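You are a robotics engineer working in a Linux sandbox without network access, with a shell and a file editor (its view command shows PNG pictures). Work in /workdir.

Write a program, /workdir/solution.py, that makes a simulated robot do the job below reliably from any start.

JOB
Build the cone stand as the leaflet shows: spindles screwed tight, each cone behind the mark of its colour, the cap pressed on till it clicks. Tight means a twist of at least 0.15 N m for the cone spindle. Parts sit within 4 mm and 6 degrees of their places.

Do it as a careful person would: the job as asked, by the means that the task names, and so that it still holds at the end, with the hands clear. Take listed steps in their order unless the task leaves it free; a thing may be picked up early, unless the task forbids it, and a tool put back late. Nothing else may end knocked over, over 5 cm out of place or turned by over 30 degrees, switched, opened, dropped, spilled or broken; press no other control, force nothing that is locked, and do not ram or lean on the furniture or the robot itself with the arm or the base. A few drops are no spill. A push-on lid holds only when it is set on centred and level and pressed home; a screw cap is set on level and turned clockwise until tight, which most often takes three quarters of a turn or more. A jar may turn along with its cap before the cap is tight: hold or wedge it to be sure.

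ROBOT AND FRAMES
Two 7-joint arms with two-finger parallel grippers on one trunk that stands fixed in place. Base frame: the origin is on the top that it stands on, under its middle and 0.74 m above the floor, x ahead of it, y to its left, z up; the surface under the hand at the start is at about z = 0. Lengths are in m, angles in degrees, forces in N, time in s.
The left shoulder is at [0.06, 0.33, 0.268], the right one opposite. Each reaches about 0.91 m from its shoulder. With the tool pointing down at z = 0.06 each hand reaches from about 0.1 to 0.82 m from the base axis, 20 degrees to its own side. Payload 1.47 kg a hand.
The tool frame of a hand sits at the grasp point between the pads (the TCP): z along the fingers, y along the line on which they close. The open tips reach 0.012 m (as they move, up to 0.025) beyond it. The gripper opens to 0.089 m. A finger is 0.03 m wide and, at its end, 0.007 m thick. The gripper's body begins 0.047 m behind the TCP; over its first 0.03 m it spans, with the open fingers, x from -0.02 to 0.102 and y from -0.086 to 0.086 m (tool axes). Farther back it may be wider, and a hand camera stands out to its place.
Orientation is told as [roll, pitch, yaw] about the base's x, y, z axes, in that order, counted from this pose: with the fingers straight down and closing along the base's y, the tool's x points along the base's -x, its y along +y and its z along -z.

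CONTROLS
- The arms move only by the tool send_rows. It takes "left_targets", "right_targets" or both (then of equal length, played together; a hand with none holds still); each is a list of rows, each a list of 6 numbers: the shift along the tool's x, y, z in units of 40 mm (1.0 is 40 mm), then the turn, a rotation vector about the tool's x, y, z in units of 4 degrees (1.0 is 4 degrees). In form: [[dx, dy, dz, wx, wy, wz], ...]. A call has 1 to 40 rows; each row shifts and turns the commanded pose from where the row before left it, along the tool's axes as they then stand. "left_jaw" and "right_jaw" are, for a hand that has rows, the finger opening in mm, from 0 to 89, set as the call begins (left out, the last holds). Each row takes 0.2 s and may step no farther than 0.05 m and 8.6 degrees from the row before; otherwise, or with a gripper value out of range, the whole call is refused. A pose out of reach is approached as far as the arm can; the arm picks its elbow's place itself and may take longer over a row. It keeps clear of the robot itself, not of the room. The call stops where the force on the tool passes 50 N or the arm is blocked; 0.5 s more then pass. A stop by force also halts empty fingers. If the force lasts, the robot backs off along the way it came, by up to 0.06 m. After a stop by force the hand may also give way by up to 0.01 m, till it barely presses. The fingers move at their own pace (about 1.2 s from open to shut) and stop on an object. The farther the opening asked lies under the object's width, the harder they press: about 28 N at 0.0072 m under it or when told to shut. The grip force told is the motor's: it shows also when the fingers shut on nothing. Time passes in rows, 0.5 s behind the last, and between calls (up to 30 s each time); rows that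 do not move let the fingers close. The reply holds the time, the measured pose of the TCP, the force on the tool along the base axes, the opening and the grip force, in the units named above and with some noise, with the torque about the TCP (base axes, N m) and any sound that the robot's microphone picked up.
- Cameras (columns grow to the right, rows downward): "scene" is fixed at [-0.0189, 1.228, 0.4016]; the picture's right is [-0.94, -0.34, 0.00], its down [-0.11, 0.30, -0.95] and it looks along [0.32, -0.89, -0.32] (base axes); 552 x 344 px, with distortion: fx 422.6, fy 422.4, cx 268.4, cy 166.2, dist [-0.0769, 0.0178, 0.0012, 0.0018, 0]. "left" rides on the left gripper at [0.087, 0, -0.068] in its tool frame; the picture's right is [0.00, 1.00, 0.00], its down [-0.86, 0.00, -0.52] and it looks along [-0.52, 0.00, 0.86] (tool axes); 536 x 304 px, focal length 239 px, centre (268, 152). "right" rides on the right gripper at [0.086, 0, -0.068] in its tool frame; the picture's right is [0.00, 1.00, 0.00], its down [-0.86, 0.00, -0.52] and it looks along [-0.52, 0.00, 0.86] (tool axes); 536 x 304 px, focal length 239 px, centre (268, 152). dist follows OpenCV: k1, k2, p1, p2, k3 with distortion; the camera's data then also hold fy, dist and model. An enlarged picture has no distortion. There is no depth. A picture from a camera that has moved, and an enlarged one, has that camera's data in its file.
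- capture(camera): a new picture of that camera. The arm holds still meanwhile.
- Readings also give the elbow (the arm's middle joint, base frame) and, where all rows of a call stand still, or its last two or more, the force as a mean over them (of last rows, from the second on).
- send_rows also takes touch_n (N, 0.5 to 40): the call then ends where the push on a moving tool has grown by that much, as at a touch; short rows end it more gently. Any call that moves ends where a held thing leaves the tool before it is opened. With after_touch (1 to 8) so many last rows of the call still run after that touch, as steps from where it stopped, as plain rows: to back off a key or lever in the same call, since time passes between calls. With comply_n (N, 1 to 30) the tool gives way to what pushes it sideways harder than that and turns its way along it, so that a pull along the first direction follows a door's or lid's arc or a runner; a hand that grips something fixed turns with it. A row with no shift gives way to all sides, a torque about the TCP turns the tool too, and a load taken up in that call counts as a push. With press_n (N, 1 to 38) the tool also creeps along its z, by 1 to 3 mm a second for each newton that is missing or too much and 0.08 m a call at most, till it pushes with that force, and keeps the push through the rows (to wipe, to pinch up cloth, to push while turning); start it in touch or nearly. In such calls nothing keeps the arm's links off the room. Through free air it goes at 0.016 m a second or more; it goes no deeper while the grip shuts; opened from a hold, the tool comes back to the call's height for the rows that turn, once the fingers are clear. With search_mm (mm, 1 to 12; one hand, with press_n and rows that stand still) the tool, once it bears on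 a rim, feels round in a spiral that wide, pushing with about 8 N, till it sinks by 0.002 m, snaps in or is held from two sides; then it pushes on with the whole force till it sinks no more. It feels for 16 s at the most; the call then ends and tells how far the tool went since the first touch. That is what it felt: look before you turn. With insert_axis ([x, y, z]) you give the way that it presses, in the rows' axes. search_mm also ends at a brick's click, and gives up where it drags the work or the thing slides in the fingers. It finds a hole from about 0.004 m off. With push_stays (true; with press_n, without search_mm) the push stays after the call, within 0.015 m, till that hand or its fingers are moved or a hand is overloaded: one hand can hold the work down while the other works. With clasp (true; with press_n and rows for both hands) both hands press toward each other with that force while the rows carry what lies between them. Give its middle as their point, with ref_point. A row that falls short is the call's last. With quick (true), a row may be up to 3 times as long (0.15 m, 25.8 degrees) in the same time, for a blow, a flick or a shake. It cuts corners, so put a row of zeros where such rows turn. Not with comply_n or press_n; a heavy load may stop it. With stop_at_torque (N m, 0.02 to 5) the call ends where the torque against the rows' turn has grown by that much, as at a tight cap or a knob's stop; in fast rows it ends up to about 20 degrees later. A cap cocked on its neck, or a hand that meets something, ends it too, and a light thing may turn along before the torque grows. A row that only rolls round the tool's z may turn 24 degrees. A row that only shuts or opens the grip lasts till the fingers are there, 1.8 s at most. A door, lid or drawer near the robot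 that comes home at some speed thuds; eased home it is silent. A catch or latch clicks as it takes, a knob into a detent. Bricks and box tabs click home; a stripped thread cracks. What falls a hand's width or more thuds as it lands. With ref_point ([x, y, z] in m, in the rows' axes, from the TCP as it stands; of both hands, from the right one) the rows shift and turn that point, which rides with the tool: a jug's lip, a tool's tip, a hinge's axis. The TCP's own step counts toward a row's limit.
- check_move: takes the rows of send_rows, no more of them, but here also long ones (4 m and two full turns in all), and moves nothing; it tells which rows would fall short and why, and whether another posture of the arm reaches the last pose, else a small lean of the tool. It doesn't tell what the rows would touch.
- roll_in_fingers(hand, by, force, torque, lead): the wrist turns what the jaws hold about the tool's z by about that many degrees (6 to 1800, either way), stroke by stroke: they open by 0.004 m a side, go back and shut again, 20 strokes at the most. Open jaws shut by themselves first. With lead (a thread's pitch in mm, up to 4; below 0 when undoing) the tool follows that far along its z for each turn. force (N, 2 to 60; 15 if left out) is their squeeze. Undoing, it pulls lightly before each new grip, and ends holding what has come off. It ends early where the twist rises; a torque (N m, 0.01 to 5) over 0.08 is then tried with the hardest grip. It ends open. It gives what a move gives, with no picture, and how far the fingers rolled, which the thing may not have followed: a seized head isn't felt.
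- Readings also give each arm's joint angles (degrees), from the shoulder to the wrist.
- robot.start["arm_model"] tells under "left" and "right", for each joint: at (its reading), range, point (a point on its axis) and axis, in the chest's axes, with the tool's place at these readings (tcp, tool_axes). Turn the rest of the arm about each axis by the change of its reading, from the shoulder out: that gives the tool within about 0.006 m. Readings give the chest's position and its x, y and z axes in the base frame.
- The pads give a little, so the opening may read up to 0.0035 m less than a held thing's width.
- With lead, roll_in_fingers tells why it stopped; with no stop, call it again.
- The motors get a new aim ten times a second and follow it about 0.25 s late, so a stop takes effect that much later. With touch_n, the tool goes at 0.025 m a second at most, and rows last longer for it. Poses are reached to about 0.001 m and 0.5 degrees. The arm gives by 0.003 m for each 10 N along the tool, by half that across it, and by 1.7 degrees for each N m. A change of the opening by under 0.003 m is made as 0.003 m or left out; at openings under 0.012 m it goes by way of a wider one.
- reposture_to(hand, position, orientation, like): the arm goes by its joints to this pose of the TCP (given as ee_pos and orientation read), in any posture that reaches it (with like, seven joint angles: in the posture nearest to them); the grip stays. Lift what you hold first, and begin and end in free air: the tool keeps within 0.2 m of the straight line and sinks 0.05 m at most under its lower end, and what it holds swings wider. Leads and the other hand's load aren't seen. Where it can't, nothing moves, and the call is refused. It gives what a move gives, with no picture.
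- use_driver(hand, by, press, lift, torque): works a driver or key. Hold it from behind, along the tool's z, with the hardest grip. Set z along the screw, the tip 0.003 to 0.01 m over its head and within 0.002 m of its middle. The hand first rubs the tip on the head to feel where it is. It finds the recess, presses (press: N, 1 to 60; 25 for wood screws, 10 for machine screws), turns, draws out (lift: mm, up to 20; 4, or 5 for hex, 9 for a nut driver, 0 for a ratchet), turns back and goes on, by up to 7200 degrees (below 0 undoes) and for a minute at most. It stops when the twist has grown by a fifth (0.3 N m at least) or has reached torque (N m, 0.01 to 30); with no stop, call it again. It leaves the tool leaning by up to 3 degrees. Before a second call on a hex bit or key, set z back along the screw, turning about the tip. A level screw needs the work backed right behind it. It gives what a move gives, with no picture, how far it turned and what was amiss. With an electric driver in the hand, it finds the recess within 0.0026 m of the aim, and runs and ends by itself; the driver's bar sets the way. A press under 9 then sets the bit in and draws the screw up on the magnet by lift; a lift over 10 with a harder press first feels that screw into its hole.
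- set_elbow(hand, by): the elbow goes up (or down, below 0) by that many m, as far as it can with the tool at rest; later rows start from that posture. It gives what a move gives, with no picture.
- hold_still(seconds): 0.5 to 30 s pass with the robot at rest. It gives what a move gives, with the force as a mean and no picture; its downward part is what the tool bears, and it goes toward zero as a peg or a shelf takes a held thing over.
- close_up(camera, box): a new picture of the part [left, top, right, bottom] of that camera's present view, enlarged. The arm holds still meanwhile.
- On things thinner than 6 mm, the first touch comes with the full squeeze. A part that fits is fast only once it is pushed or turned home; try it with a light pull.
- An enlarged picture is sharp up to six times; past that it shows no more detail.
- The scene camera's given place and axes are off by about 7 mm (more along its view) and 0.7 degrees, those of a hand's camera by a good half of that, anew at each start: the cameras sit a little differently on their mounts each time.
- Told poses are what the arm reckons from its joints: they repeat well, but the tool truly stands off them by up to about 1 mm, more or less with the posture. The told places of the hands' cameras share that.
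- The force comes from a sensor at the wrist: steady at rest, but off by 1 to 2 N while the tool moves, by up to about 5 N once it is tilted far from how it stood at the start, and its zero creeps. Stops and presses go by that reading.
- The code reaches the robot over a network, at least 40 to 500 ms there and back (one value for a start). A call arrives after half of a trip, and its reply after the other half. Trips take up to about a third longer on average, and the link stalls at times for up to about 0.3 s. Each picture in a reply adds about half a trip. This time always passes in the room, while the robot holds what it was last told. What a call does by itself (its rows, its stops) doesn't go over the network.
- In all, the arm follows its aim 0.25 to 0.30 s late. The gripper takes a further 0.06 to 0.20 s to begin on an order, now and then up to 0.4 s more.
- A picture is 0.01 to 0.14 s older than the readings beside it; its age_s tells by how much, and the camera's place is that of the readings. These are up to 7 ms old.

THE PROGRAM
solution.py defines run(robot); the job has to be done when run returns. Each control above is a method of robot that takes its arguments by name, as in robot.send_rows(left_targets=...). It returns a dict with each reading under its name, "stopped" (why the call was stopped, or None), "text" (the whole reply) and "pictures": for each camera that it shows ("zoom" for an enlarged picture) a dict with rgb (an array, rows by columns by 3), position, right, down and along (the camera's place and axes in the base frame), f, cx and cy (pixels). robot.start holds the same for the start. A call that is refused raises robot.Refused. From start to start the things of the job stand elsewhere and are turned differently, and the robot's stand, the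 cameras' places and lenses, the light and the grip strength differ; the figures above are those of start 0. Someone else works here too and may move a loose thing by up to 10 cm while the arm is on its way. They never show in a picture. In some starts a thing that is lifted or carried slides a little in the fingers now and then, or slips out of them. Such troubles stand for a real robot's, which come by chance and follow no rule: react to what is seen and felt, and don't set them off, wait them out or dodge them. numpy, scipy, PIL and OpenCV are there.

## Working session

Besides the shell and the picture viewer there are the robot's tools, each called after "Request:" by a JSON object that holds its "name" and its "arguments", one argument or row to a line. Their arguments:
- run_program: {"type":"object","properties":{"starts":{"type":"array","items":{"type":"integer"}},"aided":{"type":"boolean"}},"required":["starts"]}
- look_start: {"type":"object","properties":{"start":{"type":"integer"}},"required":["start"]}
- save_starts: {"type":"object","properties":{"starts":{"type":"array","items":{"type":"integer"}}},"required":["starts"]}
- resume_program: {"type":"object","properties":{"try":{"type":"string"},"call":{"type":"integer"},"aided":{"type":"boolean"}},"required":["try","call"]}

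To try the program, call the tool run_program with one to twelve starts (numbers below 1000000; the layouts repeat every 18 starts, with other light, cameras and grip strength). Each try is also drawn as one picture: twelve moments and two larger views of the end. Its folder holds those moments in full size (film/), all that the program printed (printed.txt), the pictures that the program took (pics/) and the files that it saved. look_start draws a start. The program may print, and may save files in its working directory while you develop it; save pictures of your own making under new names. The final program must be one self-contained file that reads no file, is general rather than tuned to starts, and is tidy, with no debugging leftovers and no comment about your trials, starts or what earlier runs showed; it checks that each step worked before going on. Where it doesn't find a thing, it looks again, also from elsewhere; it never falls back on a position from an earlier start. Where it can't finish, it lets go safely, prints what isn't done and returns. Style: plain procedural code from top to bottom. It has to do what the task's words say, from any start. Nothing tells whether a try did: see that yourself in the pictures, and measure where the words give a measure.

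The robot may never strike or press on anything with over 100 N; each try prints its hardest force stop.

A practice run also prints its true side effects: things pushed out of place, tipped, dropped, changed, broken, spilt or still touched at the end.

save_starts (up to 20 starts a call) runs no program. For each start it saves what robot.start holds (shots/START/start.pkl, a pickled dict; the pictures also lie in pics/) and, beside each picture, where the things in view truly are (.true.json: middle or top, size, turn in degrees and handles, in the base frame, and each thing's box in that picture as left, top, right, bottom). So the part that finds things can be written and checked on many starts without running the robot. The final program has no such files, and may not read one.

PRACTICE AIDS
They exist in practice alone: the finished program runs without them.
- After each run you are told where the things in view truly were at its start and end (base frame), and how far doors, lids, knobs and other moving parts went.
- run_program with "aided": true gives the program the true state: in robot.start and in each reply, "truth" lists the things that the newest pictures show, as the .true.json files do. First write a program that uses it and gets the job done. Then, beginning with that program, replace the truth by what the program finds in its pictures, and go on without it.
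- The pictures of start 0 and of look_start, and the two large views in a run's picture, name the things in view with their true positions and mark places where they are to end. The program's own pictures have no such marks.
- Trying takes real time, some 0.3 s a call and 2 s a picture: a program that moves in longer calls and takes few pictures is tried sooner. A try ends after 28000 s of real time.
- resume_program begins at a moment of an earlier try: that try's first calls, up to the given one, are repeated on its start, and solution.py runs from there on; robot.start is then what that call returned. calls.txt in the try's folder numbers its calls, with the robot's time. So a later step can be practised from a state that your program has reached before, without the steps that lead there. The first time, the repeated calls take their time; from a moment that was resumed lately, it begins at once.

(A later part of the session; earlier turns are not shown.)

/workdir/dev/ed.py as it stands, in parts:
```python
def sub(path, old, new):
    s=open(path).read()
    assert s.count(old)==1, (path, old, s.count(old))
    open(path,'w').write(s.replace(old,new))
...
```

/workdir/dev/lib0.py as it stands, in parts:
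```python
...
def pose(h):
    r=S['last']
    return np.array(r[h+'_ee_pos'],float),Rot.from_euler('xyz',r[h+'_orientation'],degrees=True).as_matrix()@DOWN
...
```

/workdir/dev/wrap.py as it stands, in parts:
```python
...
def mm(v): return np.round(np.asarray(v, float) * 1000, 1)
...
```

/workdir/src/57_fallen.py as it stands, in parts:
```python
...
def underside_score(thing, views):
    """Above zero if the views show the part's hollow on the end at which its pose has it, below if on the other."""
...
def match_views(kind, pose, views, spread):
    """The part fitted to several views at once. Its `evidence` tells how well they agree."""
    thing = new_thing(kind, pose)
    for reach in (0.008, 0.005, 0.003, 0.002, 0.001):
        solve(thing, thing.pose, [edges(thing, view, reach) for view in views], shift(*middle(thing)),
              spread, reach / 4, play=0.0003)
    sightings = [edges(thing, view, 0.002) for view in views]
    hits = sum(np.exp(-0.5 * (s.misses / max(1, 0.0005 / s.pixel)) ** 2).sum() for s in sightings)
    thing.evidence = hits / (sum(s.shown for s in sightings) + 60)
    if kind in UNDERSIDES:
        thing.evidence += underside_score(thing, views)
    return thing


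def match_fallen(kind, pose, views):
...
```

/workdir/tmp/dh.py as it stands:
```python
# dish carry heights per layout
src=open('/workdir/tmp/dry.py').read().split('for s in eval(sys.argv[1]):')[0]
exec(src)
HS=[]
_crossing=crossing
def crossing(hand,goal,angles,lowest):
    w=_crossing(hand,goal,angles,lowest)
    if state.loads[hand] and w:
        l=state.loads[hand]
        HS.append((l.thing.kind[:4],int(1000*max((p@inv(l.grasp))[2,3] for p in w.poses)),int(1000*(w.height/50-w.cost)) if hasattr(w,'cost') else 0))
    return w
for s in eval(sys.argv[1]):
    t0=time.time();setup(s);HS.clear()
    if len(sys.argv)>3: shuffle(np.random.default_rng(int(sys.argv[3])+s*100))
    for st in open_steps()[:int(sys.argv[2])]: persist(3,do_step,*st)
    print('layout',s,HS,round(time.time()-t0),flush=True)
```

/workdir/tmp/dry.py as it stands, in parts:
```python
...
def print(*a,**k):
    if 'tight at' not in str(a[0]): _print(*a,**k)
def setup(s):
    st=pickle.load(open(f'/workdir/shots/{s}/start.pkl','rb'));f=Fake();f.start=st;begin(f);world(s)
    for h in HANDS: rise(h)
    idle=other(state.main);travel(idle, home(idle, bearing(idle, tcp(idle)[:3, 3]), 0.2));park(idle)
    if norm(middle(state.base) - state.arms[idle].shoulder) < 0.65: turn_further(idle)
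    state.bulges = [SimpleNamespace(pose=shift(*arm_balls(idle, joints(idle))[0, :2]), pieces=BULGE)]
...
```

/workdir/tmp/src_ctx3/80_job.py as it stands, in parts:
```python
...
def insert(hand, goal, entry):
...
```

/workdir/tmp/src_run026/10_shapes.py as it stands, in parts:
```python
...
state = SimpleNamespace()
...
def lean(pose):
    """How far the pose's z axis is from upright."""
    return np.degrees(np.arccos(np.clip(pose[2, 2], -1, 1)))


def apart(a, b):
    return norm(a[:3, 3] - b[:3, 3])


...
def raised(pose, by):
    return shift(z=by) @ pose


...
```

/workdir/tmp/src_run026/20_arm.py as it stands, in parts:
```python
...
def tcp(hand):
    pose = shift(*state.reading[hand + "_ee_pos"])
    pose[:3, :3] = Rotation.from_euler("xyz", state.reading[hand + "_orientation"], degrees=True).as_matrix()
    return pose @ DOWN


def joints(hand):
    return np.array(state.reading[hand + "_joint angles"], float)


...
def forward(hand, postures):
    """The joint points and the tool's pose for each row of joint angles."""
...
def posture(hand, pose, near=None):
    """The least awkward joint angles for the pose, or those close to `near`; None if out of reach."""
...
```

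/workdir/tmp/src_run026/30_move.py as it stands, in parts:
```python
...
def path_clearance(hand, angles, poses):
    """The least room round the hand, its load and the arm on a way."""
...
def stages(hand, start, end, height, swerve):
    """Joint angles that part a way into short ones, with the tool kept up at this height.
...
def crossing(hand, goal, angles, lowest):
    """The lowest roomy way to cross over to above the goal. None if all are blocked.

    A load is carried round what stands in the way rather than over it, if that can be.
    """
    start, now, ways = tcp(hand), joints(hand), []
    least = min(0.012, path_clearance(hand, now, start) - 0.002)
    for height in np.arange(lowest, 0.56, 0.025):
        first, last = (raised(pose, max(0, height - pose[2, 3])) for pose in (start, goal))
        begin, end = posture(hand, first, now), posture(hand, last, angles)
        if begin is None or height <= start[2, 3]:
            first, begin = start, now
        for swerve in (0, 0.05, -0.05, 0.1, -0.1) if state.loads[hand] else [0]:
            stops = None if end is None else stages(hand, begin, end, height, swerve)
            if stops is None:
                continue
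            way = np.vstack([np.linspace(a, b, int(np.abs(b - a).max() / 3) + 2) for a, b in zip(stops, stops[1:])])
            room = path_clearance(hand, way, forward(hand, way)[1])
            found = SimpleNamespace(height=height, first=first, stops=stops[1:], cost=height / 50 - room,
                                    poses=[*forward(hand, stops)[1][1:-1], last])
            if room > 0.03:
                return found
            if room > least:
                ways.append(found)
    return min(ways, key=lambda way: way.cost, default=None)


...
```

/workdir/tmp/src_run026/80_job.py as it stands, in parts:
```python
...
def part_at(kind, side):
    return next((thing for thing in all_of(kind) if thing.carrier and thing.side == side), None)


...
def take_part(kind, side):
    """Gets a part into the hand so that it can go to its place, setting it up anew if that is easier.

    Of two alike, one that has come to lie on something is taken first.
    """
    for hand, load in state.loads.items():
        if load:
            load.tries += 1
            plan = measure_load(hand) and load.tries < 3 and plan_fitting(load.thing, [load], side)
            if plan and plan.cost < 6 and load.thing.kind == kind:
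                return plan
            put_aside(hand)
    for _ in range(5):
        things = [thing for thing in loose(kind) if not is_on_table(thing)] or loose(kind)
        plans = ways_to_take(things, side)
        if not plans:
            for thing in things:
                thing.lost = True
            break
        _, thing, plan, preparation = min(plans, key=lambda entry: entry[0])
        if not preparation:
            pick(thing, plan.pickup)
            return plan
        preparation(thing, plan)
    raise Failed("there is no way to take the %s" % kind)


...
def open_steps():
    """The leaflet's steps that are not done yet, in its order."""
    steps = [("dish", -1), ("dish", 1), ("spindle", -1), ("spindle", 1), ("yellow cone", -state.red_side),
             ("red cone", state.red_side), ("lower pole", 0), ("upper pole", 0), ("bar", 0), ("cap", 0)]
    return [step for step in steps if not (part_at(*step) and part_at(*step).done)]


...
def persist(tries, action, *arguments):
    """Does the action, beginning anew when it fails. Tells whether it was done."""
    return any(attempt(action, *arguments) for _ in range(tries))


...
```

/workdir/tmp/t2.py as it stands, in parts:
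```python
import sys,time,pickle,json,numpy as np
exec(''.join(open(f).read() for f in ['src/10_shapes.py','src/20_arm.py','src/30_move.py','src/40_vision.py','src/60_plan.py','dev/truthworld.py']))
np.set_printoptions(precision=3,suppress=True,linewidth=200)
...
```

```bash
cd /workdir && cat > tmp/dh2.py <<'EOF'
src=open('/workdir/tmp/dry.py').read().split('for s in eval(sys.argv[1]):')[0]
exec(src)
_crossing=crossing
def crossing(hand,goal,angles,lowest):
    if state.loads[hand] and part_at('dish',-1):
        start,now=tcp(hand),joints(hand)
        print(' from',mm(start[:3,3]),now.round(),'to',mm(goal[:3,3]),angles.round())
        for height in np.arange(lowest,lowest+.13,.025):
            first, last = (raised(pose, max(0, height - pose[2, 3])) for pose in (start, goal))
            begin, end = posture(hand, first, now), posture(hand, last, angles)
            if begin is None or height <= start[2, 3]: first, begin = start, now
            out=[]
            for sw in (0,.05,-.05,.1,-.1,.15,-.15):
                stops=stages(hand,begin,end,height,sw)
                if stops is None: out.append(None);continue
                way = np.vstack([np.linspace(a, b, int(np.abs(b - a).max() / 3) + 2) for a, b in zip(stops, stops[1:])])
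                out.append((len(stops),int(1000*path_clearance(hand, way, forward(hand, way)[1]))))
            print('   ',mm(height),out)
    return _crossing(hand,goal,angles,lowest)
for s in eval(sys.argv[1]):
    setup(s);print('layout',s,[mm(t.pose[:2,3]) for t in state.things if 'cone' in t.kind])
    for st in open_steps()[:2]: persist(3,do_step,*st)
EOF
python3 tmp/dh2.py "[2,5,11,12,17]" 2>&1 | cut -c1-200
```

```text
layout 2 [array([403., 454.]), array([367., 621.])]
 from [398.7 810.3  72.5] [-57.  50.   3.  66.   1.  83.   7.] to [233.1 366.4 119.5] [-12. -34.   1. 165.  -0.  70.  -2.]
    72.5 [(3, -24), None, (4, -26), None, (4, -28), None, (4, 15)]
    97.5 [(3, -22), None, (4, -24), None, (4, -28), None, (4, 17)]
    122.5 [(4, -18), None, (5, -18), None, (5, -14), None, (5, 19)]
    147.5 [(4, 0), None, (5, -2), None, (5, 4), None, (5, 33)]
    172.5 [(4, 24), None, (5, 21), None, (5, 29), None, (5, 50)]
    197.5 [(4, 47), None, (5, 48), None, (5, 50), None, (5, 50)]
layout 5 [array([359., 376.]), array([377., 525.])]
 from [388.6 738.8  72.5] [-51.  36.  -1.  90.   2.  73.   3.] to [232.1 310.9 119.5] [ 14. -37.  -0. 166.  -6.  70. -14.]
    72.5 [(3, -31), (4, -24), (4, -32), (4, -22), (4, -18), (4, -42), (4, -3)]
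    97.5 [(3, -26), (4, -24), (4, -26), (4, -23), (4, -15), (4, -38), (4, 0)]
    122.5 [(3, -26), (4, -23), (4, -22), (4, -23), (4, -17), (4, -36), (4, 4)]
    147.5 [(3, -9), (4, -9), (4, -5), (4, -6), (4, -1), (4, -26), (4, 29)]
    172.5 [(3, 4), (4, 6), None, (4, 9), (4, 16), (4, -14), (4, 50)]
    197.5 [(3, 26), (4, 29), (4, 34), (4, 32), (4, 41), (4, 10), (4, 50)]
layout 11 [array([365., 380.]), array([389., 560.])]
 from [393.9 772.7  72.5] [-51.  42.  -2.  80.  -2.  77.  -7.] to [232.1 310.9 119.5] [ 14. -37.  -0. 166.  -6.  70. -14.]
    72.5 [(3, -26), (4, -26), (4, -26), (4, -39), (4, -24), (4, -55), (4, 1)]
    97.5 [(3, -25), (4, -26), (4, -26), (4, -35), (4, -23), (4, -50), None]
    122.5 [(3, -25), (4, -25), (4, -22), (4, -31), (4, -15), (4, -44), (4, 10)]
    147.5 [(3, -6), (4, -4), (4, -5), (4, -21), (4, -1), (4, -33), (4, 35)]
    172.5 [(3, 10), (4, 12), (4, 17), (4, -12), (4, 24), (4, -24), (4, 48)]
    197.5 [(3, 34), (4, 34), (4, 39), (4, 14), (4, 50), (4, -14), (4, 50)]
layout 12 [array([382., 453.]), array([395., 596.])]
 from [436.6 813.2  72.5] [-58.  54.   3.  61.   8.  83.  29.] to [233.1 366.4 119.5] [-12. -34.   1. 165.   0.  70.  -2.]
    72.5 [(4, -25), (5, -26), (5, -27), (5, -22), (5, -25), (5, -55), (5, 9)]
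    97.5 [(4, -24), (5, -22), (5, -21), (5, -21), None, (5, -50), (5, 8)]
    122.5 [(4, -16), (5, -21), (5, -14), (5, -17), (5, -6), (5, -44), (5, 8)]
    147.5 [(4, 0), (5, -3), (5, 4), (5, 0), (5, 12), (5, -33), (5, 26)]
    172.5 [(4, 24), (5, 22), (5, 31), (5, 21), (5, 41), (5, -21), (5, 48)]
    197.5 [(4, 49), (5, 48), None, (5, 31), (5, 50), None, (5, 50)]
layout 17 [array([364., 370.]), array([403., 509.])]
 from [384.8 672.6  72.5] [-50.  27.   2. 106.   1.  67.   6.] to [232.1 310.9 119.5] [ 14. -37.  -0. 166.  -6.  70. -14.]
    72.5 [(3, -31), (4, -28), (4, -25), (4, -22), (4, -9), (4, -50), (4, 4)]
    97.5 [(3, -30), (4, -27), (4, -24), (4, -24), (4, -6), (4, -43), (4, 4)]
    122.5 [(3, -26), (4, -27), (4, -23), None, (4, 0), (4, -35), (4, 6)]
    147.5 [(3, -17), (4, -21), (4, -16), (4, -19), (4, 19), (4, -22), (4, 26)]
    172.5 [(3, -5), (4, -6), (4, 0), (4, -6), (4, 29), (4, -10), (4, 50)]
    197.5 [(3, 14), (4, 10), (4, 20), (4, 11), (4, 38), (4, 1), (4, 47)]
```

```bash
cd /workdir && cat > tmp/e1.py <<'EOF'
import sys; sys.path.insert(0,'dev')
from ed import *
sub('src/80_job.py','[("dish", -1), ("dish", 1), ("spindle", -1)','[("dish", 1), ("dish", -1), ("spindle", -1)')
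sub('src/30_move.py','(0, 0.05, -0.05, 0.1, -0.1) if','(0, 0.05, -0.05, 0.1, -0.1, 0.15, -0.15) if')
EOF
python3 tmp/e1.py; (python3 tmp/dh.py "range(0,9)" 2 > tmp/h1.txt 2>&1 & python3 tmp/dh.py "range(9,18)" 2 > tmp/h2.txt 2>&1; wait); cat tmp/h1.txt tmp/h2.txt
```

```text
layout 0 [('dish', 137, 34), ('dish', 98, 37)] 12
layout 1 [('dish', 170, 34), ('dish', 87, 36)] 12
layout 2 [('dish', 99, 34), ('dish', 111, 33)] 11
layout 3 [('dish', 119, 36), ('dish', 87, 34)] 10
layout 4 [('dish', 121, 36), ('dish', 87, 36)] 10
layout 5 [('dish', 181, 50), ('dish', 106, 36)] 12
layout 6 [('dish', 156, 32), ('dish', 87, 36)] 12
layout 7 [('dish', 125, 36), ('dish', 87, 36)] 11
Trouble: no clear way for the right hand.
Trouble: no clear way for the right hand.
      narrow 17.0 [ 605.3 -279.8  331.4]
      narrow 14.4 [436.2 136.7 262.3]
layout 8 [('dish', 115, 31), ('dish', 87, 36)] 27
layout 9 [('dish', 173, 32), ('dish', 109, 36)] 12
layout 10 [('dish', 105, 33), ('dish', 87, 30)] 13
layout 11 [('dish', 163, 42), ('dish', 112, 36)] 12
layout 12 [('dish', 134, 31), ('dish', 117, 36)] 11
layout 13 [('dish', 122, 33), ('dish', 87, 36)] 9
layout 14 [('dish', 93, 32), ('dish', 107, 36)] 11
layout 15 [('dish', 133, 36), ('dish', 87, 33)] 11
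layout 16 [('dish', 126, 36), ('dish', 87, 36)] 11
layout 17 [('dish', 164, 41), ('dish', 92, 32)] 12
```

```bash
cd /workdir && cat > tmp/e1.py <<'EOF'
import sys; sys.path.insert(0,'dev')
from ed import *
sub('src/80_job.py','''        _, thing, plan, preparation = min(plans, key=lambda entry: entry[0])
''','''        _, thing, plan, preparation = min(plans, key=lambda way: way[0] + apart(way[1].pose, state.base.pose) / 0.1)
''')
EOF
python3 tmp/e1.py; (python3 tmp/dh.py "range(0,9)" 2 > tmp/h1.txt 2>&1 & python3 tmp/dh.py "range(9,18)" 2 > tmp/h2.txt 2>&1; wait); cat tmp/h1.txt tmp/h2.txt
```

```text
layout 0 [('dish', 137, 34), ('dish', 98, 37)] 12
layout 1 [('dish', 170, 34), ('dish', 87, 36)] 12
layout 2 [('dish', 99, 34), ('dish', 111, 33)] 10
layout 3 [('dish', 93, 36), ('dish', 92, 36)] 10
layout 4 [('dish', 121, 36), ('dish', 87, 36)] 11
layout 5 [('dish', 181, 50), ('dish', 106, 36)] 12
layout 6 [('dish', 92, 33), ('dish', 92, 36)] 11
layout 7 [('dish', 101, 34), ('dish', 101, 36)] 11
Trouble: no clear way for the right hand.
Trouble: no clear way for the right hand.
      narrow 17.0 [ 605.3 -279.8  331.4]
      narrow 14.4 [436.2 136.7 262.3]
layout 8 [('dish', 115, 31), ('dish', 87, 36)] 24
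layout 9 [('dish', 173, 32), ('dish', 109, 36)] 12
layout 10 [('dish', 122, 30), ('dish', 103, 32)] 13
layout 11 [('dish', 163, 42), ('dish', 112, 36)] 11
layout 12 [('dish', 134, 31), ('dish', 117, 36)] 11
layout 13 [('dish', 102, 30), ('dish', 98, 36)] 11
layout 14 [('dish', 93, 32), ('dish', 107, 36)] 11
layout 15 [('dish', 92, 33), ('dish', 106, 36)] 11
layout 16 [('dish', 101, 34), ('dish', 101, 36)] 11
layout 17 [('dish', 176, 50), ('dish', 87, 36)] 11
```

```bash
cd /workdir && sed -i "s/part_at('dish',-1)/True/" tmp/dh2.py && python3 tmp/dh2.py "[1,5,9]" 2>&1 | cut -c1-170
```

```text
layout 1 [array([363., 428.]), array([388., 586.])]
 from [329.6 801.8  72.5] [-60.  40.   0.  84.  -2.  76.  -3.] to [230.3 371.3 119.5] [-24. -38.   0. 167.   9.  69.  21.]
    72.5 [(3, -24), (4, -28), (4, 5), (4, -27), (4, 24), (4, -26), (4, 24)]
    97.5 [(3, -22), (4, -25), (4, 7), (4, -26), (4, 24), (4, -25), (4, 24)]
    122.5 [(3, -20), (4, -21), (4, 9), None, (4, 25), (4, -24), (4, 25)]
    147.5 [(3, -3), (4, -6), (4, 23), (4, -10), (4, 34), (4, -9), None]
    172.5 [(3, 17), (4, 9), (4, 39), (4, 6), (4, 48), (4, 6), (4, 48)]
    197.5 [(3, 39), (4, 32), (4, 50), (4, 31), None, (4, 33), (4, 50)]
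 from [120.  804.   69.4] [-84.  15.   1. 126.  -0.  38.   7.] to [225.  535.  116.4] [-52. -33.   1. 166.   0.  46.  -2.]
    69.4 [(2, 36), (3, 36), (3, 36), (3, 36), (3, 36), (3, 23), None]
    94.4 [(2, 37), (3, 37), (3, 37), (3, 36), (3, 37), (3, 22), None]
    119.4 [(2, 39), (3, 39), (3, 39), (3, 34), (3, 39), (3, 23), None]
    144.4 [(2, 50), (3, 50), (3, 50), None, (3, 50), (3, 25), None]
    169.4 [(2, 50), (3, 50), (3, 50), (3, 50), (3, 50), (3, 36), None]
    194.4 [(2, 50), (3, 50), (3, 50), (3, 50), (3, 50), (3, 44), None]
layout 5 [array([359., 376.]), array([377., 525.])]
 from [224.  656.2  72.5] [-62.  10.  -1. 131.  -1.  59.  -2.] to [232.1 310.9 119.5] [ 14. -37.  -0. 166.  -6.  70. -14.]
    72.5 [(3, -12), (4, -31), (4, -21), (4, -28), (4, 9), (4, -23), None]
    97.5 [(3, -8), None, (4, -17), (4, -28), (4, 12), (4, -24), (4, -3)]
    122.5 [(3, -2), (4, -27), (4, -9), (4, -27), (4, 15), (4, -25), (4, -3)]
    147.5 [(3, 0), (4, -25), (4, 15), (4, -26), (4, 26), (4, -24), (4, -3)]
    172.5 [(3, -8), (4, -25), (4, 25), (4, -24), (4, 27), (4, -18), (4, -19)]
    197.5 [(3, 16), (4, 4), (4, 50), None, (4, 28), None, (4, -8)]
 from [386.1 735.2  71.6] [-53.  28.   1. 105.   0.  57.   4.] to [227.4 487.9 118.6] [-42. -32.  -2. 163.   0.  58.   6.]
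    71.6 [(3, 18), (4, -24), (4, 36), (4, -25), (4, 36), (4, -26), None]
    96.6 [(3, 18), (4, -24), (4, 36), (4, -26), (4, 36), (4, -24), None]
    121.6 [(3, 16), (4, -25), (4, 39), (4, -26), (4, 39), (4, -23), None]
    146.6 [(3, 14), (4, -19), (4, 50), (4, -19), (4, 50), (4, -21), None]
    171.6 [(3, 24), (4, -2), None, (4, -4), None, (4, -5), None]
    196.6 [(3, 37), (4, 21), (4, 50), (4, 18), (4, 50), (4, 17), None]
layout 9 [array([359., 389.]), array([418., 532.])]
 from [211.1 756.6  72.5] [-71.  24.   1. 111.  -1.  66.  -2.] to [232.1 310.9 119.5] [ 14. -37.  -0. 166.  -6.  70. -14.]
    72.5 [(3, -23), (4, -27), (4, -9), (4, -31), (4, -4), (4, -26), (4, 25)]
    97.5 [(3, -23), (4, -26), (4, -5), (4, -29), (4, -2), (4, -27), (4, 25)]
    122.5 [(3, -23), (4, -27), (4, 1), (4, -27), (4, 2), (4, -26), (4, 24)]
    147.5 [(3, -16), (4, -22), (4, 22), (4, -20), (4, 27), (4, -19), (4, 23)]
    172.5 [(3, -3), (4, -4), (4, 32), (4, -2), (4, 50), (4, -1), (4, 18)]
    197.5 [(3, 19), (4, 18), (4, 45), (4, 20), (4, 50), (4, 21), (4, 10)]
 from [411.7 739.6  71.6] [-49.  31.  -0.  99.  -1.  59.  -4.] to [227.4 487.9 118.6] [-42. -32.  -2. 163.   0.  58.   6.]
    71.6 [(3, 25), (4, -12), (4, 36), (4, -29), (4, 36), (4, -25), (4, 36)]
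    96.6 [(3, 31), (4, -11), (4, 37), (4, -28), (4, 37), (4, -25), (4, 37)]
    121.6 [(3, 37), (4, -11), (4, 39), (4, -23), (4, 39), (4, -24), (4, 39)]
    146.6 [(3, 41), (4, -2), (4, 50), (4, -14), (4, 50), (4, -16), (4, 50)]
    171.6 [(3, 50), (4, 6), (4, 50), (4, 2), (4, 50), (4, 1), (4, 50)]
    196.6 [(3, 50), (4, 32), (4, 50), (4, 26), (4, 50), (4, 26), (4, 50)]
```

```bash
cd /workdir && cat > tmp/e1.py <<'EOF'
import sys; sys.path.insert(0,'dev')
from ed import *
sub('src/30_move.py','            if room > 0.03:\n','            if room > (0.022 if state.loads[hand] else 0.03):\n')
sub('src/57_fallen.py','''        thing.evidence += underside_score(thing, views)
''','''        thing.evidence += underside_score(thing, views)
    if kind == "dish" and lean(thing.pose) > 90:
        thing.evidence -= 0.05  # Its two sides look much alike, and a flat thing seldom turns over.
''')
EOF
python3 tmp/e1.py; for s in 128 143; do awk '/PLAN pick cap/{f=1} f' runs/026_start$s/log.txt | grep -E "match|PRINT|PLAN|DETOUR|rim|snap" | grep -v inspect | head -32 | cut -c1-130; echo; done
```

```text
PLAN pick cap left tilt -37 cost 1.3 at [124.  264.9   0. ] lean 0 [ 38. -16.   1. 158.   2.  75.   2.]
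   match o149 v180 cap sup 1.00 n 90 share 1.00 d [-1.7  0.5  0. ] [ 0.  0. -0.] at [122.3 265.4   0. ]
   match o150 v181 cap sup 1.00 n 90 share 1.00 d [ 0.6 -0.6  0. ] [ 0.  0. -0.] at [122.9 264.9   0. ]
   match o151 v182 cap sup 1.00 n 90 share 1.00 d [ 0.8 -0.6  0. ] [ 0.  0. -0.] at [123.7 264.2   0. ]
   match o152 v183 cap sup 0.78 n 51 share 0.57 d [-0.1 -0.1  0. ] [-0.   0.2  0. ] at [224.6 449.  349.2]
   match o153 v183 cap sup 0.83 n 52 share 0.58 d [-0.8 -0.1  0.8] [ 0.1  0.4 -0. ] at [224.5 448.1 349. ]
   match o154 v183 cap sup 0.93 n 54 share 0.60 d [-1.6 -0.1  2.8] [-0.2  6.3  0.1] at [224.7 447.9 347.8]
   match o155 v184 upper pole sup 0.88 n 66 share 0.21 d [-0.  -0.1 -0.1] [-0.1  0.  -0.3] at [224.9 449.3 139.9]
PRINT Trouble: the cap has slid between the fingers, or its place has shifted.
   match o156 v185 cap sup 0.93 n 54 share 0.60 d [0. 0. 0.] [-0.  -0.3  0. ] at [305.6 446.2 347.3]
   match o157 v186 cap sup 0.63 n 54 share 0.60 d [ 0.1 -0.  -0.1] [-0.  -0.3  0. ] at [225.3 449.5 348.7]
   match o158 v186 cap sup 1.00 n 52 share 0.58 d [ 1.1 -0.1 -0.3] [-0.1 -5.3  0.1] at [225.4 450.  348.7]
   match o159 v187 upper pole sup 0.81 n 63 share 0.20 d [ 0.1  0.2 -0.1] [-0.1 -0.1 -0.5] at [225.2 449.4 139.8]
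PRINT Trouble: the cap has slid between the fingers, or its place has shifted.
   match o160 v188 cap sup 1.00 n 52 share 0.58 d [ 0. -0. -0.] [-0.  -0.1  0. ] at [145.6 452.2 348.3]
   match o161 v189 cap sup 0.72 n 54 share 0.60 d [1.2 0.1 0.4] [-0.  -0.3  0. ] at [226.3 449.5 348. ]
   match o162 v189 cap sup 0.84 n 51 share 0.57 d [ 1.9  0.1 -0.7] [-0.2 -4.1  0. ] at [226.3 449.3 348.8]
   match o163 v189 cap sup 0.87 n 54 share 0.60 d [-0.9 -0.   3.4] [ 0.4  0.6 -0.2] at [223.2 450.3 346.9]
   match o164 v190 upper pole sup 0.89 n 64 share 0.22 d [-0.  -0.1 -0.1] [ 0.3 -0.  -0.3] at [224.5 449.4 139.7]
PRINT Trouble: the cap has slid between the fingers, or its place has shifted.
   match o165 v191 cap sup 0.81 n 52 share 0.58 d [-0.   0.  -0.1] [-0.  -0.2  0. ] at [217.1 410.1 348.7]
   match o166 v191 cap sup 0.88 n 52 share 0.58 d [ 0.7  0.  -0.9] [-0.1 -0.4  0. ] at [218.  409.9 348.9]
   match o167 v191 cap sup 0.89 n 53 share 0.59 d [-2.2 -0.1  3.5] [-0.   4.6  0. ] at [214.7 410.8 347. ]
DETOUR to [244.8 717.9   0. ] lean 0 cost 0.6 [-64.  32.   2.  99.  -3.  82.  -2.]
   match o168 v192 cap sup 0.69 n 52 share 0.58 d [ 0.1 -0.   0.1] [ 0.   0.1 -0. ] at [245.2 718.8  40.3]
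   match o169 v192 cap sup 0.98 n 53 share 0.59 d [-1.8 -0.1  3.4] [ 0.1  5.3 -0. ] at [244.2 717.3  38.6]
   match o170 v193 cap sup 1.00 n 90 share 1.00 d [-0.5 -0.5  0. ] [ 0.  0. -0.] at [244.3 717.2   0. ]
PLAN pick cap left tilt 0 cost 0.0 at [244.3 717.2   0. ] lean 0 [-66.   2.   1. 135.  -0.  43.  -4.]
   match o171 v195 cap sup 1.00 n 90 share 1.00 d [-0.4 -0.4  0. ] [ 0.  0. -0.] at [243.9 716.8   0. ]
   match o172 v196 cap sup 1.00 n 90 share 1.00 d [-0.1 -0.4  0. ] [ 0.  0. -0.] at [243.8 716.4   0. ]
   match o173 v197 cap sup 0.99 n 90 share 1.00 d [0.1 0.  0. ] [ 0.  0. -0.] at [243.9 716.5   0. ]
   match o174 v198 cap sup 1.00 n 45 share 0.50 d [-0.1 -0.1 -0.1] [ 0. -0. -0.] at [223.7 449.5 348.3]

PLAN pick cap left tilt -37 cost 1.3 at [ 82.9 229.6   0. ] lean 0 [ 85. -13.  -2. 156.  -2.  75.  -2.]
   match o74 v85 cap sup 0.98 n 90 share 1.00 d [-1.8  1.8  0. ] [0. 0. 0.] at [ 81.1 231.4   0. ]
   match o75 v86 cap sup 1.00 n 90 share 1.00 d [ 0.4 -1.   0. ] [0. 0. 0.] at [ 81.5 230.5   0. ]
   match o76 v87 cap sup 0.99 n 90 share 1.00 d [0.1 0.5 0. ] [0. 0. 0.] at [ 81.5 231.    0. ]
   match o77 v88 cap sup 0.60 n 50 share 0.56 d [-0.2 -0.   0. ] [ 0.   0.1 -0. ] at [225.5 398.5 349.4]
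   match o78 v88 cap sup 0.88 n 52 share 0.58 d [-0.6  0.1  1.3] [-0.1  7.2  0. ] at [225.6 399.4 348.3]
   match o79 v88 cap sup 0.96 n 54 share 0.60 d [-2.6  0.   3.7] [-0.1  6.3  0. ] at [225.5 396.2 347.6]
   match o80 v89 upper pole sup 0.59 n 64 share 0.20 d [-0.   0.  -0.1] [ 0.2 -0.2  0.3] at [224.8 399.6 139.9]
PRINT Trouble: the cap has slid between the fingers, or its place has shifted.
   match o81 v90 cap sup 0.96 n 54 share 0.60 d [-0. -0. -0.] [ 0.   0.1 -0. ] at [145.7 397.7 347.1]
   match o82 v91 cap sup 0.71 n 52 share 0.58 d [-0.4  0.  -0.2] [-0.  -0.4  0. ] at [223.9 399.6 349.1]
   match o83 v91 cap sup 1.00 n 51 share 0.57 d [ 2.   0.  -2.5] [ 0.1 -6.  -0. ] at [223.8 397.9 350. ]
   match o84 v92 upper pole sup 0.85 n 59 share 0.19 d [ 0.   0.2 -0.1] [-0.1 -0.3 -0.7] at [225.2 400.  139.8]
PRINT Trouble: the cap has slid between the fingers, or its place has shifted.
   match o85 v93 cap sup 1.00 n 51 share 0.57 d [ 0.1  0.  -0. ] [ 0.  -0.1 -0. ] at [144.  399.3 350.5]
   match o86 v94 cap sup 0.94 n 51 share 0.57 d [0.1 0.  0. ] [-0.   0.1  0. ] at [225.3 400.3 348.8]
   match o87 v95 upper pole sup 0.87 n 62 share 0.21 d [-0.1 -0.  -0.1] [ 0.2  0.3 -0.5] at [224.9 399.6 139.7]
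   rim [-0.2  0.1] sunk 6.4 [-0.4 -0.2 -0.6]
#612 t1079 send_r l {targets: 1} p[240.8 396.3 326.3] F[-0.5, -0.5, 8.6] M[-0.01, 0.13, -0.03] g24.5 q[ -3 -26 -2 127 -12 115 -18]
   match o88 v96 cap sup 0.94 n 90 share 1.00 d [0.1 0.3 0.9] [ 0.2 -0.1 -0. ] at [224.8 399.4 296.5]
```

```bash
cd /workdir && cat src/40_vision.py src/50_find.py; awk 'length>120{print FILENAME": "FNR}' src/*.py; python3 -m pyflakes --version 2>/dev/null
```

```text
# ---------------------------------------------------------------- measuring in pictures

def mount_of(hand, picture):
    """The camera's told pose in the tool frame."""
    pose = shift(*picture["position"])
    pose[:3, :3] = Rotation.from_matrix(np.array([picture[k] for k in ("right", "down", "along")]).T).as_matrix()
    return inv(tcp(hand)) @ pose


def new_view(hand, picture):
    rgb = np.asarray(picture["rgb"], np.float32)
    return SimpleNamespace(hand=hand, tool=tcp(hand), f=picture["f"], rgb=rgb, size=np.array(rgb.shape[1::-1]),
                           centre=np.array([picture["cx"], picture["cy"]]) - 0.5,
                           smooth=cv2.GaussianBlur(rgb, (0, 0), 0.8),
                           robot=np.vstack([robot_balls(h) for h in HANDS]))


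def blank_view(hand, tool):
    """What the whole picture would cover with the tool at this pose."""
    lens = state.lenses[hand]
    return SimpleNamespace(hand=hand, tool=tool, f=lens.f, size=lens.size, centre=lens.centre,
                           robot=moved_balls(tool, hand_balls(gap(hand))))


def camera(view):
    return view.tool @ state.mounts[view.hand]


def project(view, points):
    local = apply(inv(camera(view)), points)
    return view.centre + view.f * local[..., :2] / np.maximum(local[..., 2:], 0.005)


def on_level(view, pixels, height):
    """Where the rays of these pixels meet a level plane."""
    pixels, eye = np.asarray(pixels, float), camera(view)
    rays = np.concatenate([(pixels - view.centre) / view.f, np.ones(pixels.shape[:-1] + (1,))], -1) @ eye[:3, :3].T
    return eye[:3, 3] + rays * (height - eye[2, 3]) / np.minimum(rays[..., 2:], -1e-3)


def inside(view, pixels, margin=4):
    return ((pixels > margin) & (pixels < view.size - 1 - margin)).all(-1)


def take(hand, points=None, margin=0.012):
    """A new picture: the whole one, or one enlarged round these points."""
    if points is None:
        return new_view(hand, act("capture", camera=hand)["pictures"][hand])
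    whole = blank_view(hand, tcp(hand))
    pixels = np.clip(project(whole, points), 0, whole.size)
    border = margin * whole.f / norm(np.mean(points, 0) - camera(whole)[:3, 3])
    share = np.clip(((np.ptp(pixels, axis=0) + 2 * border) / whole.size).max(), 1 / 6, 1)
    corner = np.clip((pixels.min(0) + pixels.max(0) - share * whole.size) / 2, 0, (1 - share) * whole.size)
    box = np.r_[corner, corner + share * whole.size].round(2).tolist()
    return new_view(hand, act("close_up", camera=hand, box=box)["pictures"]["zoom"])


def hidden(view, points, thing):
    """Which of these points of the thing lie behind the robot or behind a solid piece."""
    eye = camera(view)[:3, 3]
    lengths = norm(points - eye, axis=1)
    rays = (points - eye) / lengths[:, None]
    spheres = view.robot[norm(view.robot[:, :3] - eye, axis=1) > view.robot[:, 3] + 0.02]
    depth = np.clip(rays @ (spheres[:, :3] - eye).T, 0, lengths[:, None])
    squares = ((spheres[:, :3] - eye) ** 2).sum(1) - 2 * depth * (rays @ (spheres[:, :3] - eye).T) + depth ** 2
    covered = (squares < (spheres[:, 3] + 0.002) ** 2).any(1)
    others = [t for t in state.things if t is not thing and not t.lost] + fixtures()
    for covers, swell, short in ((solids([thing]), -0.0004, 0), (solids(others, "opaque"), 0.0012, 0.004)):
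        for planes, _, _ in covers:
            start = planes[:, :3] @ eye + planes[:, 3] - swell
            slope = rays @ planes[:, :3].T + 1e-12
            crossing = -start / slope
            covered |= (np.where(slope < 0, crossing, 0).max(1)
                        < np.minimum(np.where(slope > 0, crossing, 9).min(1), lengths - short))
    return covered


def outline(thing, view):
    """Points on the thing's outlines that the view shows, their outward normals and their tones."""
    found, rings = [np.zeros((0, 9))], []
    for part in thing.pieces:
        world = apply(thing.pose, part.points)
        if part.tone is None or apply(inv(camera(view)), world)[:, 2].min() < 0.01:
            continue
        pixels = project(view, world)
        ring = cv2.convexHull(pixels.astype(np.float32), returnPoints=False)[:, 0]
        rings.append((part.tone, pixels[ring].astype(np.float32)))
        ring = np.r_[ring, ring[0]]
        sides = np.diff(pixels[ring], axis=0)
        walked = np.r_[0, np.cumsum(norm(sides, axis=1) + 1e-6)]
        count = int(np.clip(walked[-1] / 5, 20, 90))
        at = (np.arange(count) + 0.5) * walked[-1] / count
        side = np.searchsorted(walked, at) - 1
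        part_way = ((at - walked[side]) / np.diff(walked)[side])[:, None]
        points = (1 - part_way) * part.points[ring[side]] + part_way * part.points[ring[side + 1]]
        normals = sides[side, ::-1] * [1, -1] / np.diff(walked)[side, None]
        found.append(np.c_[points, normals, np.tile(part.tone, (count, 1))])
    found = np.vstack(found)
    world = apply(thing.pose, found[:, :3])
    pixels, outer = project(view, world), np.ones(len(world), bool)
    for tone, ring in rings:
        if not tone[3]:
            same = np.flatnonzero((found[:, 5:] == tone).all(1))
            outer[same] &= np.array([cv2.pointPolygonTest(ring, pixel, True) < 0.3 for pixel in pixels[same].tolist()])
    shown = outer & inside(view, pixels)
    shown[shown] = ~hidden(view, world[shown], thing)
    return SimpleNamespace(points=found[shown, :3], normals=found[shown, 3:5], tones=found[shown, 5:],
                           share=shown.sum() / max(outer.sum(), 1))


def nudge(frame, amounts):
    """A small motion (shifts in m, turns in degrees) about the frame's origin and axes."""
    return frame @ shift(*amounts[:3]) @ turn(*amounts[3:]) @ inv(frame)


def slide(thing, view, frame, span):
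    """Moves the thing, within the span, to where its outlines best lie on the picture's edges."""
    seen = outline(thing, view)
    if len(seen.points) < 8:
        return
    some = slice(None, None, len(seen.points) // 130 + 1)
    local = apply(inv(frame) @ thing.pose, seen.points[some])
    free = np.flatnonzero(span)
    steps = 33 if len(free) < 3 else 15
    units = np.zeros((steps ** len(free), 6))
    units[:, free] = list(itertools.product(np.linspace(-1, 1, steps), repeat=len(free)))
    trials = units * span
    pixels = project(view, apply(frame, local + trials[:, None, :3] + np.cross(np.radians(trials[:, None, 3:]), local)))
    x, y = np.moveaxis(np.clip(pixels.round().astype(int), 0, view.size - 1), -1, 0)
    blur = max(0.8, max(span[:3]) / steps * view.f / norm(middle(thing) - camera(view)[:3, 3]))
    dy, dx = np.gradient(cv2.GaussianBlur(view.rgb, (0, 0), blur), axis=(0, 1))
    score = -0.03 * (units ** 2).sum(1) * len(local)
    for tone in np.unique(seen.tones[some], axis=0):
        own = (seen.tones[some] == tone).all(1)
        drops = []
        for mix in (tone[:3], np.full(3, tone[3] / 2)):
            slope = np.stack([dx @ mix, dy @ mix], -1)
            slope /= norm(slope, axis=2, keepdims=True) + 5 / blur
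            drops.append(-(slope[y[:, own], x[:, own]] * seen.normals[some][own]).sum(2))
        score += (np.maximum(drops[0], np.abs(drops[1])) ** 2 * inside(view, pixels[:, own], 0)).sum(1)
    thing.pose = nudge(frame, trials[score.argmax()]) @ thing.pose


def edges(thing, view, reach):
    """For each outline point, the plane through the camera that holds the nearest fitting edge."""
    seen = outline(thing, view)
    pixel = norm(middle(thing) - camera(view)[:3, 3]) / view.f
    result = SimpleNamespace(view=view, points=seen.points[:0], planes=seen.points[:0], pixel=pixel,
                             misses=np.zeros(0), shown=len(seen.points), share=seen.share)
    if len(seen.points) < 8:
        return result
    radius = int(np.clip(reach / pixel, 3, 30))
    offsets = np.arange(-radius - 1, radius + 2)
    pixels = project(view, apply(thing.pose, seen.points))
    grid = (pixels[:, None] + offsets[:, None] * seen.normals[:, None]).astype(np.float32)
    values = cv2.remap(view.smooth, grid[..., 0], grid[..., 1], cv2.INTER_LINEAR, borderMode=cv2.BORDER_REPLICATE)
    change = (values[:, :-2] - values[:, 2:]) / 2
    drop = np.maximum((change * seen.tones[:, None, :3]).sum(2), norm(change, axis=2) * seen.tones[:, 3:])
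    peaks = drop[:, 1:-1] * (drop[:, 1:-1] >= drop[:, :-2]) * (drop[:, 1:-1] >= drop[:, 2:])
    best = (np.sqrt(np.maximum(peaks, 0)) * np.exp(-0.5 * (offsets[2:-2] / radius) ** 2)).argmax(1)
    before, peak, after = (drop[np.arange(len(best)), best + k] for k in range(3))
    misses = offsets[2:-2][best] + np.clip((before - after) / np.minimum(2 * (before + after) - 4 * peak, -1e-6), -1, 1)
    good = (peak > 2) & (peak >= before) & (peak >= after)
    spots = (pixels + misses[:, None] * seen.normals - view.centre) / view.f
    planes = np.c_[seen.normals, -(spots * seen.normals).sum(1)]
    result.points, result.misses = seen.points[good], misses[good]
    result.planes = (planes / norm(planes, axis=1, keepdims=True))[good]
    return result


def solve(thing, prior, sightings, frame, spread, tolerance, mount_spread=(0,) * 6, play=0):
    """Sets the thing's pose, and if asked the camera's mount, so that outlines lie on their edges.

    The spreads say how far each may differ from what was known; `play` is the error of each told tool pose.
    Blur may make all outlines of a picture a little too wide or too narrow; that is allowed for too.
    """
    hand = sightings[0].view.hand
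    mount = state.mounts[hand]
    units = np.tile([1, 1, 1, np.pi / 180, np.pi / 180, np.pi / 180], 2)
    spread = np.r_[spread, mount_spread]
    offset = inv(frame) @ thing.pose @ inv(prior) @ frame
    amounts = np.r_[offset[:3, 3], rotation_vector(offset), np.zeros(6)]
    for _ in range(6):
        normal, wanted = np.eye(12), -np.divide(amounts, spread, out=np.zeros(12), where=spread > 0)
        for sighting in sightings:
            to_camera = inv(camera(sighting.view)) @ frame
            local = apply(inv(frame) @ thing.pose, sighting.points)
            seen, planes = apply(to_camera, local), sighting.planes
            turned = planes @ to_camera[:3, :3]
            misses = (planes * seen).sum(1)
            slopes = np.c_[turned, np.cross(local, turned), -planes, -np.cross(seen, planes)] * units * spread
            noise = max(0.00015, sighting.pixel / 3)
            weights = 10 / (len(misses) + 10) / noise ** 2 / (1 + (misses / max(tolerance, noise)) ** 2)
            shared = np.c_[planes * play, np.full(len(planes), noise)]
            loose = shared.T * weights
            weighted = slopes.T * weights - (loose @ slopes).T @ np.linalg.solve(loose @ shared + np.eye(4), loose)
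            normal += weighted @ slopes
            wanted -= weighted @ misses
        amounts += np.linalg.solve(normal, wanted) * spread
        thing.pose = nudge(frame, amounts[:6]) @ prior
        state.mounts[hand] = mount @ shift(*amounts[6:9]) @ turn(*amounts[9:])


def match(thing, view, frame, spread, span):
    """Fits the thing to the view. The result's `support` is the share of its outline that lies on edges."""
    prior, best = thing.pose, None
    slide(thing, view, frame, np.array(span, float))
    for start in (thing.pose, prior):
        thing.pose = start
        for reach in (0.003, 0.0015, 0.0008):
            solve(thing, prior, [edges(thing, view, reach)], frame, spread, reach / 4)
        sighting = edges(thing, view, 0.002)
        close = np.abs(sighting.misses) < max(1, 0.0007 / sighting.pixel)
        sighting.support, sighting.pose = close.sum() / max(sighting.shown, 20), thing.pose
        if not best or sighting.support > best.support:
            best = sighting
        if best.support > 0.85:
            break
    thing.pose = best.pose
    return best


# ---------------------------------------------------------------- finding things

# Things known by two spots: their colours, how far apart they are, and the point between them.
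PAIRS = {"base": ("yellow", "red", 2 * MARK_X / 1000, np.array([0, MARK_Y, SLAB_TOP]) / 1000),
         "leaflet": ("yellow", "red", 0.086, on_leaflet(100, 100, 47, 47)[0] / 1000),
         "bar": ("red", "red", 0.170, np.array([0, 0, 0.012]))}


def patch(colour, core, *leans):
    """A thing's colour, points well within what has that colour (in mm), and the leans at which it can rest."""
    return SimpleNamespace(colour=colour, core=np.array(core) / 1000, leans=leans)


def axis_between(bottom, top):
    return np.linspace([0, 0, bottom], [0, 0, top], 14)


THREAD = lathe((23, 32), (23, 87), (23, 142))[::6]
PATCHES = {"rack": patch("wood", [[0, 0, 15]], 0),
           "dish": patch("cream", lathe((45, 5))[::3], 0),
           "spindle": patch("blue", axis_between(2, 86), 0, 93.8),
           "red cone": patch("red", THREAD, 0, 98.6),
           "yellow cone": patch("yellow", THREAD, 0, 98.6),
           "lower pole": patch("cream", axis_between(3, 147), 90),
           "upper pole": patch("cream", axis_between(34, 138), 92),
           "bar": patch("cream", np.linspace([-73, 0, 8], [73, 0, 8], 14)),
           "cap": patch("dark", block(9, 9, 5, 13), 0)}


def colour_mask(view, colour):
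    """Where the picture has this colour, with the table's grey taken as neutral."""
    pixels = view.smooth[::4, ::4].reshape(-1, 3)
    greys = pixels[(np.ptp(pixels, axis=1) < 0.3 * pixels.max(1)) & (pixels.max(1) > 60)]
    grey = state.greys.setdefault(view.hand, np.median(greys, 0))
    hue, saturation, value = cv2.split(cv2.cvtColor(view.smooth / grey, cv2.COLOR_RGB2HSV))
    if colour == "dark":
        return (value < 0.5) & (saturation < 0.5)
    if colour == "cream":
        is_tinted = saturation > np.interp(value, [0.5, 0.6, 0.78, 0.8, 1.14, 1.15], [1, 0.14, 0.11, 0.07, 0.07, 0.04])
        return (hue > 15) & (hue < 70) & (saturation < 0.35) & is_tinted
    centre, width, least = {"red": (-3, 17, 0.3), "wood": (24, 10, 0.35),
                            "yellow": (48, 14, 0.42), "blue": (210, 20, 0.45)}[colour]
    return (np.abs(wrapped(hue - centre)) < width) & (saturation > least) & (value > 0.3)


def silhouette(view, points):
    return cv2.convexHull(np.clip(project(view, points), -3000, 3000).round().astype(np.int32))


def strange_pixels(view, colour):
    """Where the picture has this colour though no known thing of that colour is there."""
    mask = colour_mask(view, colour).astype(np.uint8)
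    for thing in standing_things():
        if colour == (PATCHES[thing.kind].colour if thing.kind in PATCHES else "cream"):
            for part in thing.pieces[1:] if thing.kind in ("base", "backdrop") else thing.pieces:
                points = apply(thing.pose, part.points)
                if apply(inv(camera(view)), points)[:, 2].min() > 0.01:
                    cv2.fillConvexPoly(mask, silhouette(view, points), 0)
    return mask


def patches(view, colour, height):
    """The patches of a colour, taken as lying level at this height."""
    count, labels, sizes, _ = cv2.connectedComponentsWithStats(strange_pixels(view, colour))
    found = []
    for label in np.flatnonzero(sizes[1:, cv2.CC_STAT_AREA] >= 5) + 1:
        points = on_level(view, np.argwhere(labels == label)[:, ::-1], height)[:, :2]
        centre, sides, angle = cv2.minAreaRect(points.astype(np.float32))
        found.append(SimpleNamespace(centre=np.array(centre), length=max(sides), pixels=len(points),
                                     direction=angle + 90 * (sides[1] > sides[0])))
    return found


def guesses(kind, view):
    """Poses at which the picture's colours suggest such a thing."""
    found = []
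    if kind in PAIRS:
        *colours, distance, between = PAIRS[kind]
        spots = ([p.centre for p in patches(view, colour, between[2]) if 0.006 < p.length < 0.05] for colour in colours)
        for first, second in itertools.product(*spots):
            if abs(norm(second - first) / distance - 1) < 0.12:
                found += [shift(*(first + second) / 2) @ turn(z=heading(second - first) + flip) @ shift(*-between[:2])
                          for flip in (0, 180)]
        return found
    known_by, points = PATCHES[kind], corners(new_thing(kind, None))
    for tilt in known_by.leans:
        attitude = on_table(kind, turn(y=tilt))
        anchor = apply(attitude, known_by.core.mean(0))
        for spot, flip in itertools.product(patches(view, known_by.colour, anchor[2]), (0, 180)):
            pose = shift(*spot.centre) @ turn(z=spot.direction + flip) @ shift(*-anchor[:2]) @ attitude
            if (tilt or kind == "rack" or not flip) and 0.2 < spot.pixels / (
                    cv2.contourArea(silhouette(view, apply(pose, points))) + 1) < 1.5:
                found.append(pose)
    if kind.endswith("pole"):
        found += [rack.pose @ shift(x, 0, 0.012) for rack in all_of("rack") for x in (-0.045, 0.045)]
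    return found


def all_of(kind):
    return [thing for thing in state.things if thing.kind == kind]


def resting_spread(thing):
    """How a thing that rests on the table may differ from its pose: shifts, then turns."""
    if thing.kind.endswith("pole") and lean(thing.pose) < 10:
        return np.array([0.003, 0.003, 0, 0.3, 0.3, 3])
    is_round = thing.kind in GRIPS and GRIPS[thing.kind].spin < 90 and not 30 < lean(thing.pose) < 150
    return np.array([0.01, 0.01, 0, 0, 0, 0 if is_round else 8])


def match_resting(thing, view, span=0.012):
    spread = resting_spread(thing)
    frame = shift(*features(thing).mean(0)[:2])
    return match(thing, view, frame, spread, [span, span, 0, 0, 0, spread[5] if spread[5] > 3 else 0])


def features(thing):
    return apply(thing.pose, np.vstack([part.points for part in thing.pieces if part.tone]))


def evidence(thing, views):
    """How well the views agree that the thing is about where its pose says."""
    sightings = [match_resting(new_thing(thing.kind, thing.pose), view, 0.006) for view in views]
    shares = np.array([sighting.share for sighting in sightings]) ** 2
    return shares @ [sighting.support for sighting in sightings] / (shares.sum() + 0.15)


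def detect(kind, views):
    """The things of this kind that the views show apart from the known ones, the surest first."""
    found = []
    for view in views:
        for pose in guesses(kind, view):
            thing = new_thing(kind, pose)
            if min(norm(middle(thing) - arm.shoulder) for arm in state.arms.values()) > 0.85:
                continue
            if match_resting(thing, view, 0.02 if kind in ("dish", "red cone", "yellow cone") else 0.008).support < 0.4:
                continue
            spot = np.array([[*middle(thing), 0]])
            taken = kind != "base" and clearance(spot, solids(standing_things() + fixtures())) < 0.002
            twice = any(norm(middle(thing) - middle(t)) < 0.004 and np.allclose(thing.pose, t.pose, atol=0.1)
                        for t in found)
            if not taken and not twice:
                thing.evidence = evidence(thing, views)
                found.append(thing)
    return sorted((thing for thing in found if thing.evidence > 0.45), key=lambda thing: -thing.evidence)


src/60_plan.py: 113
```

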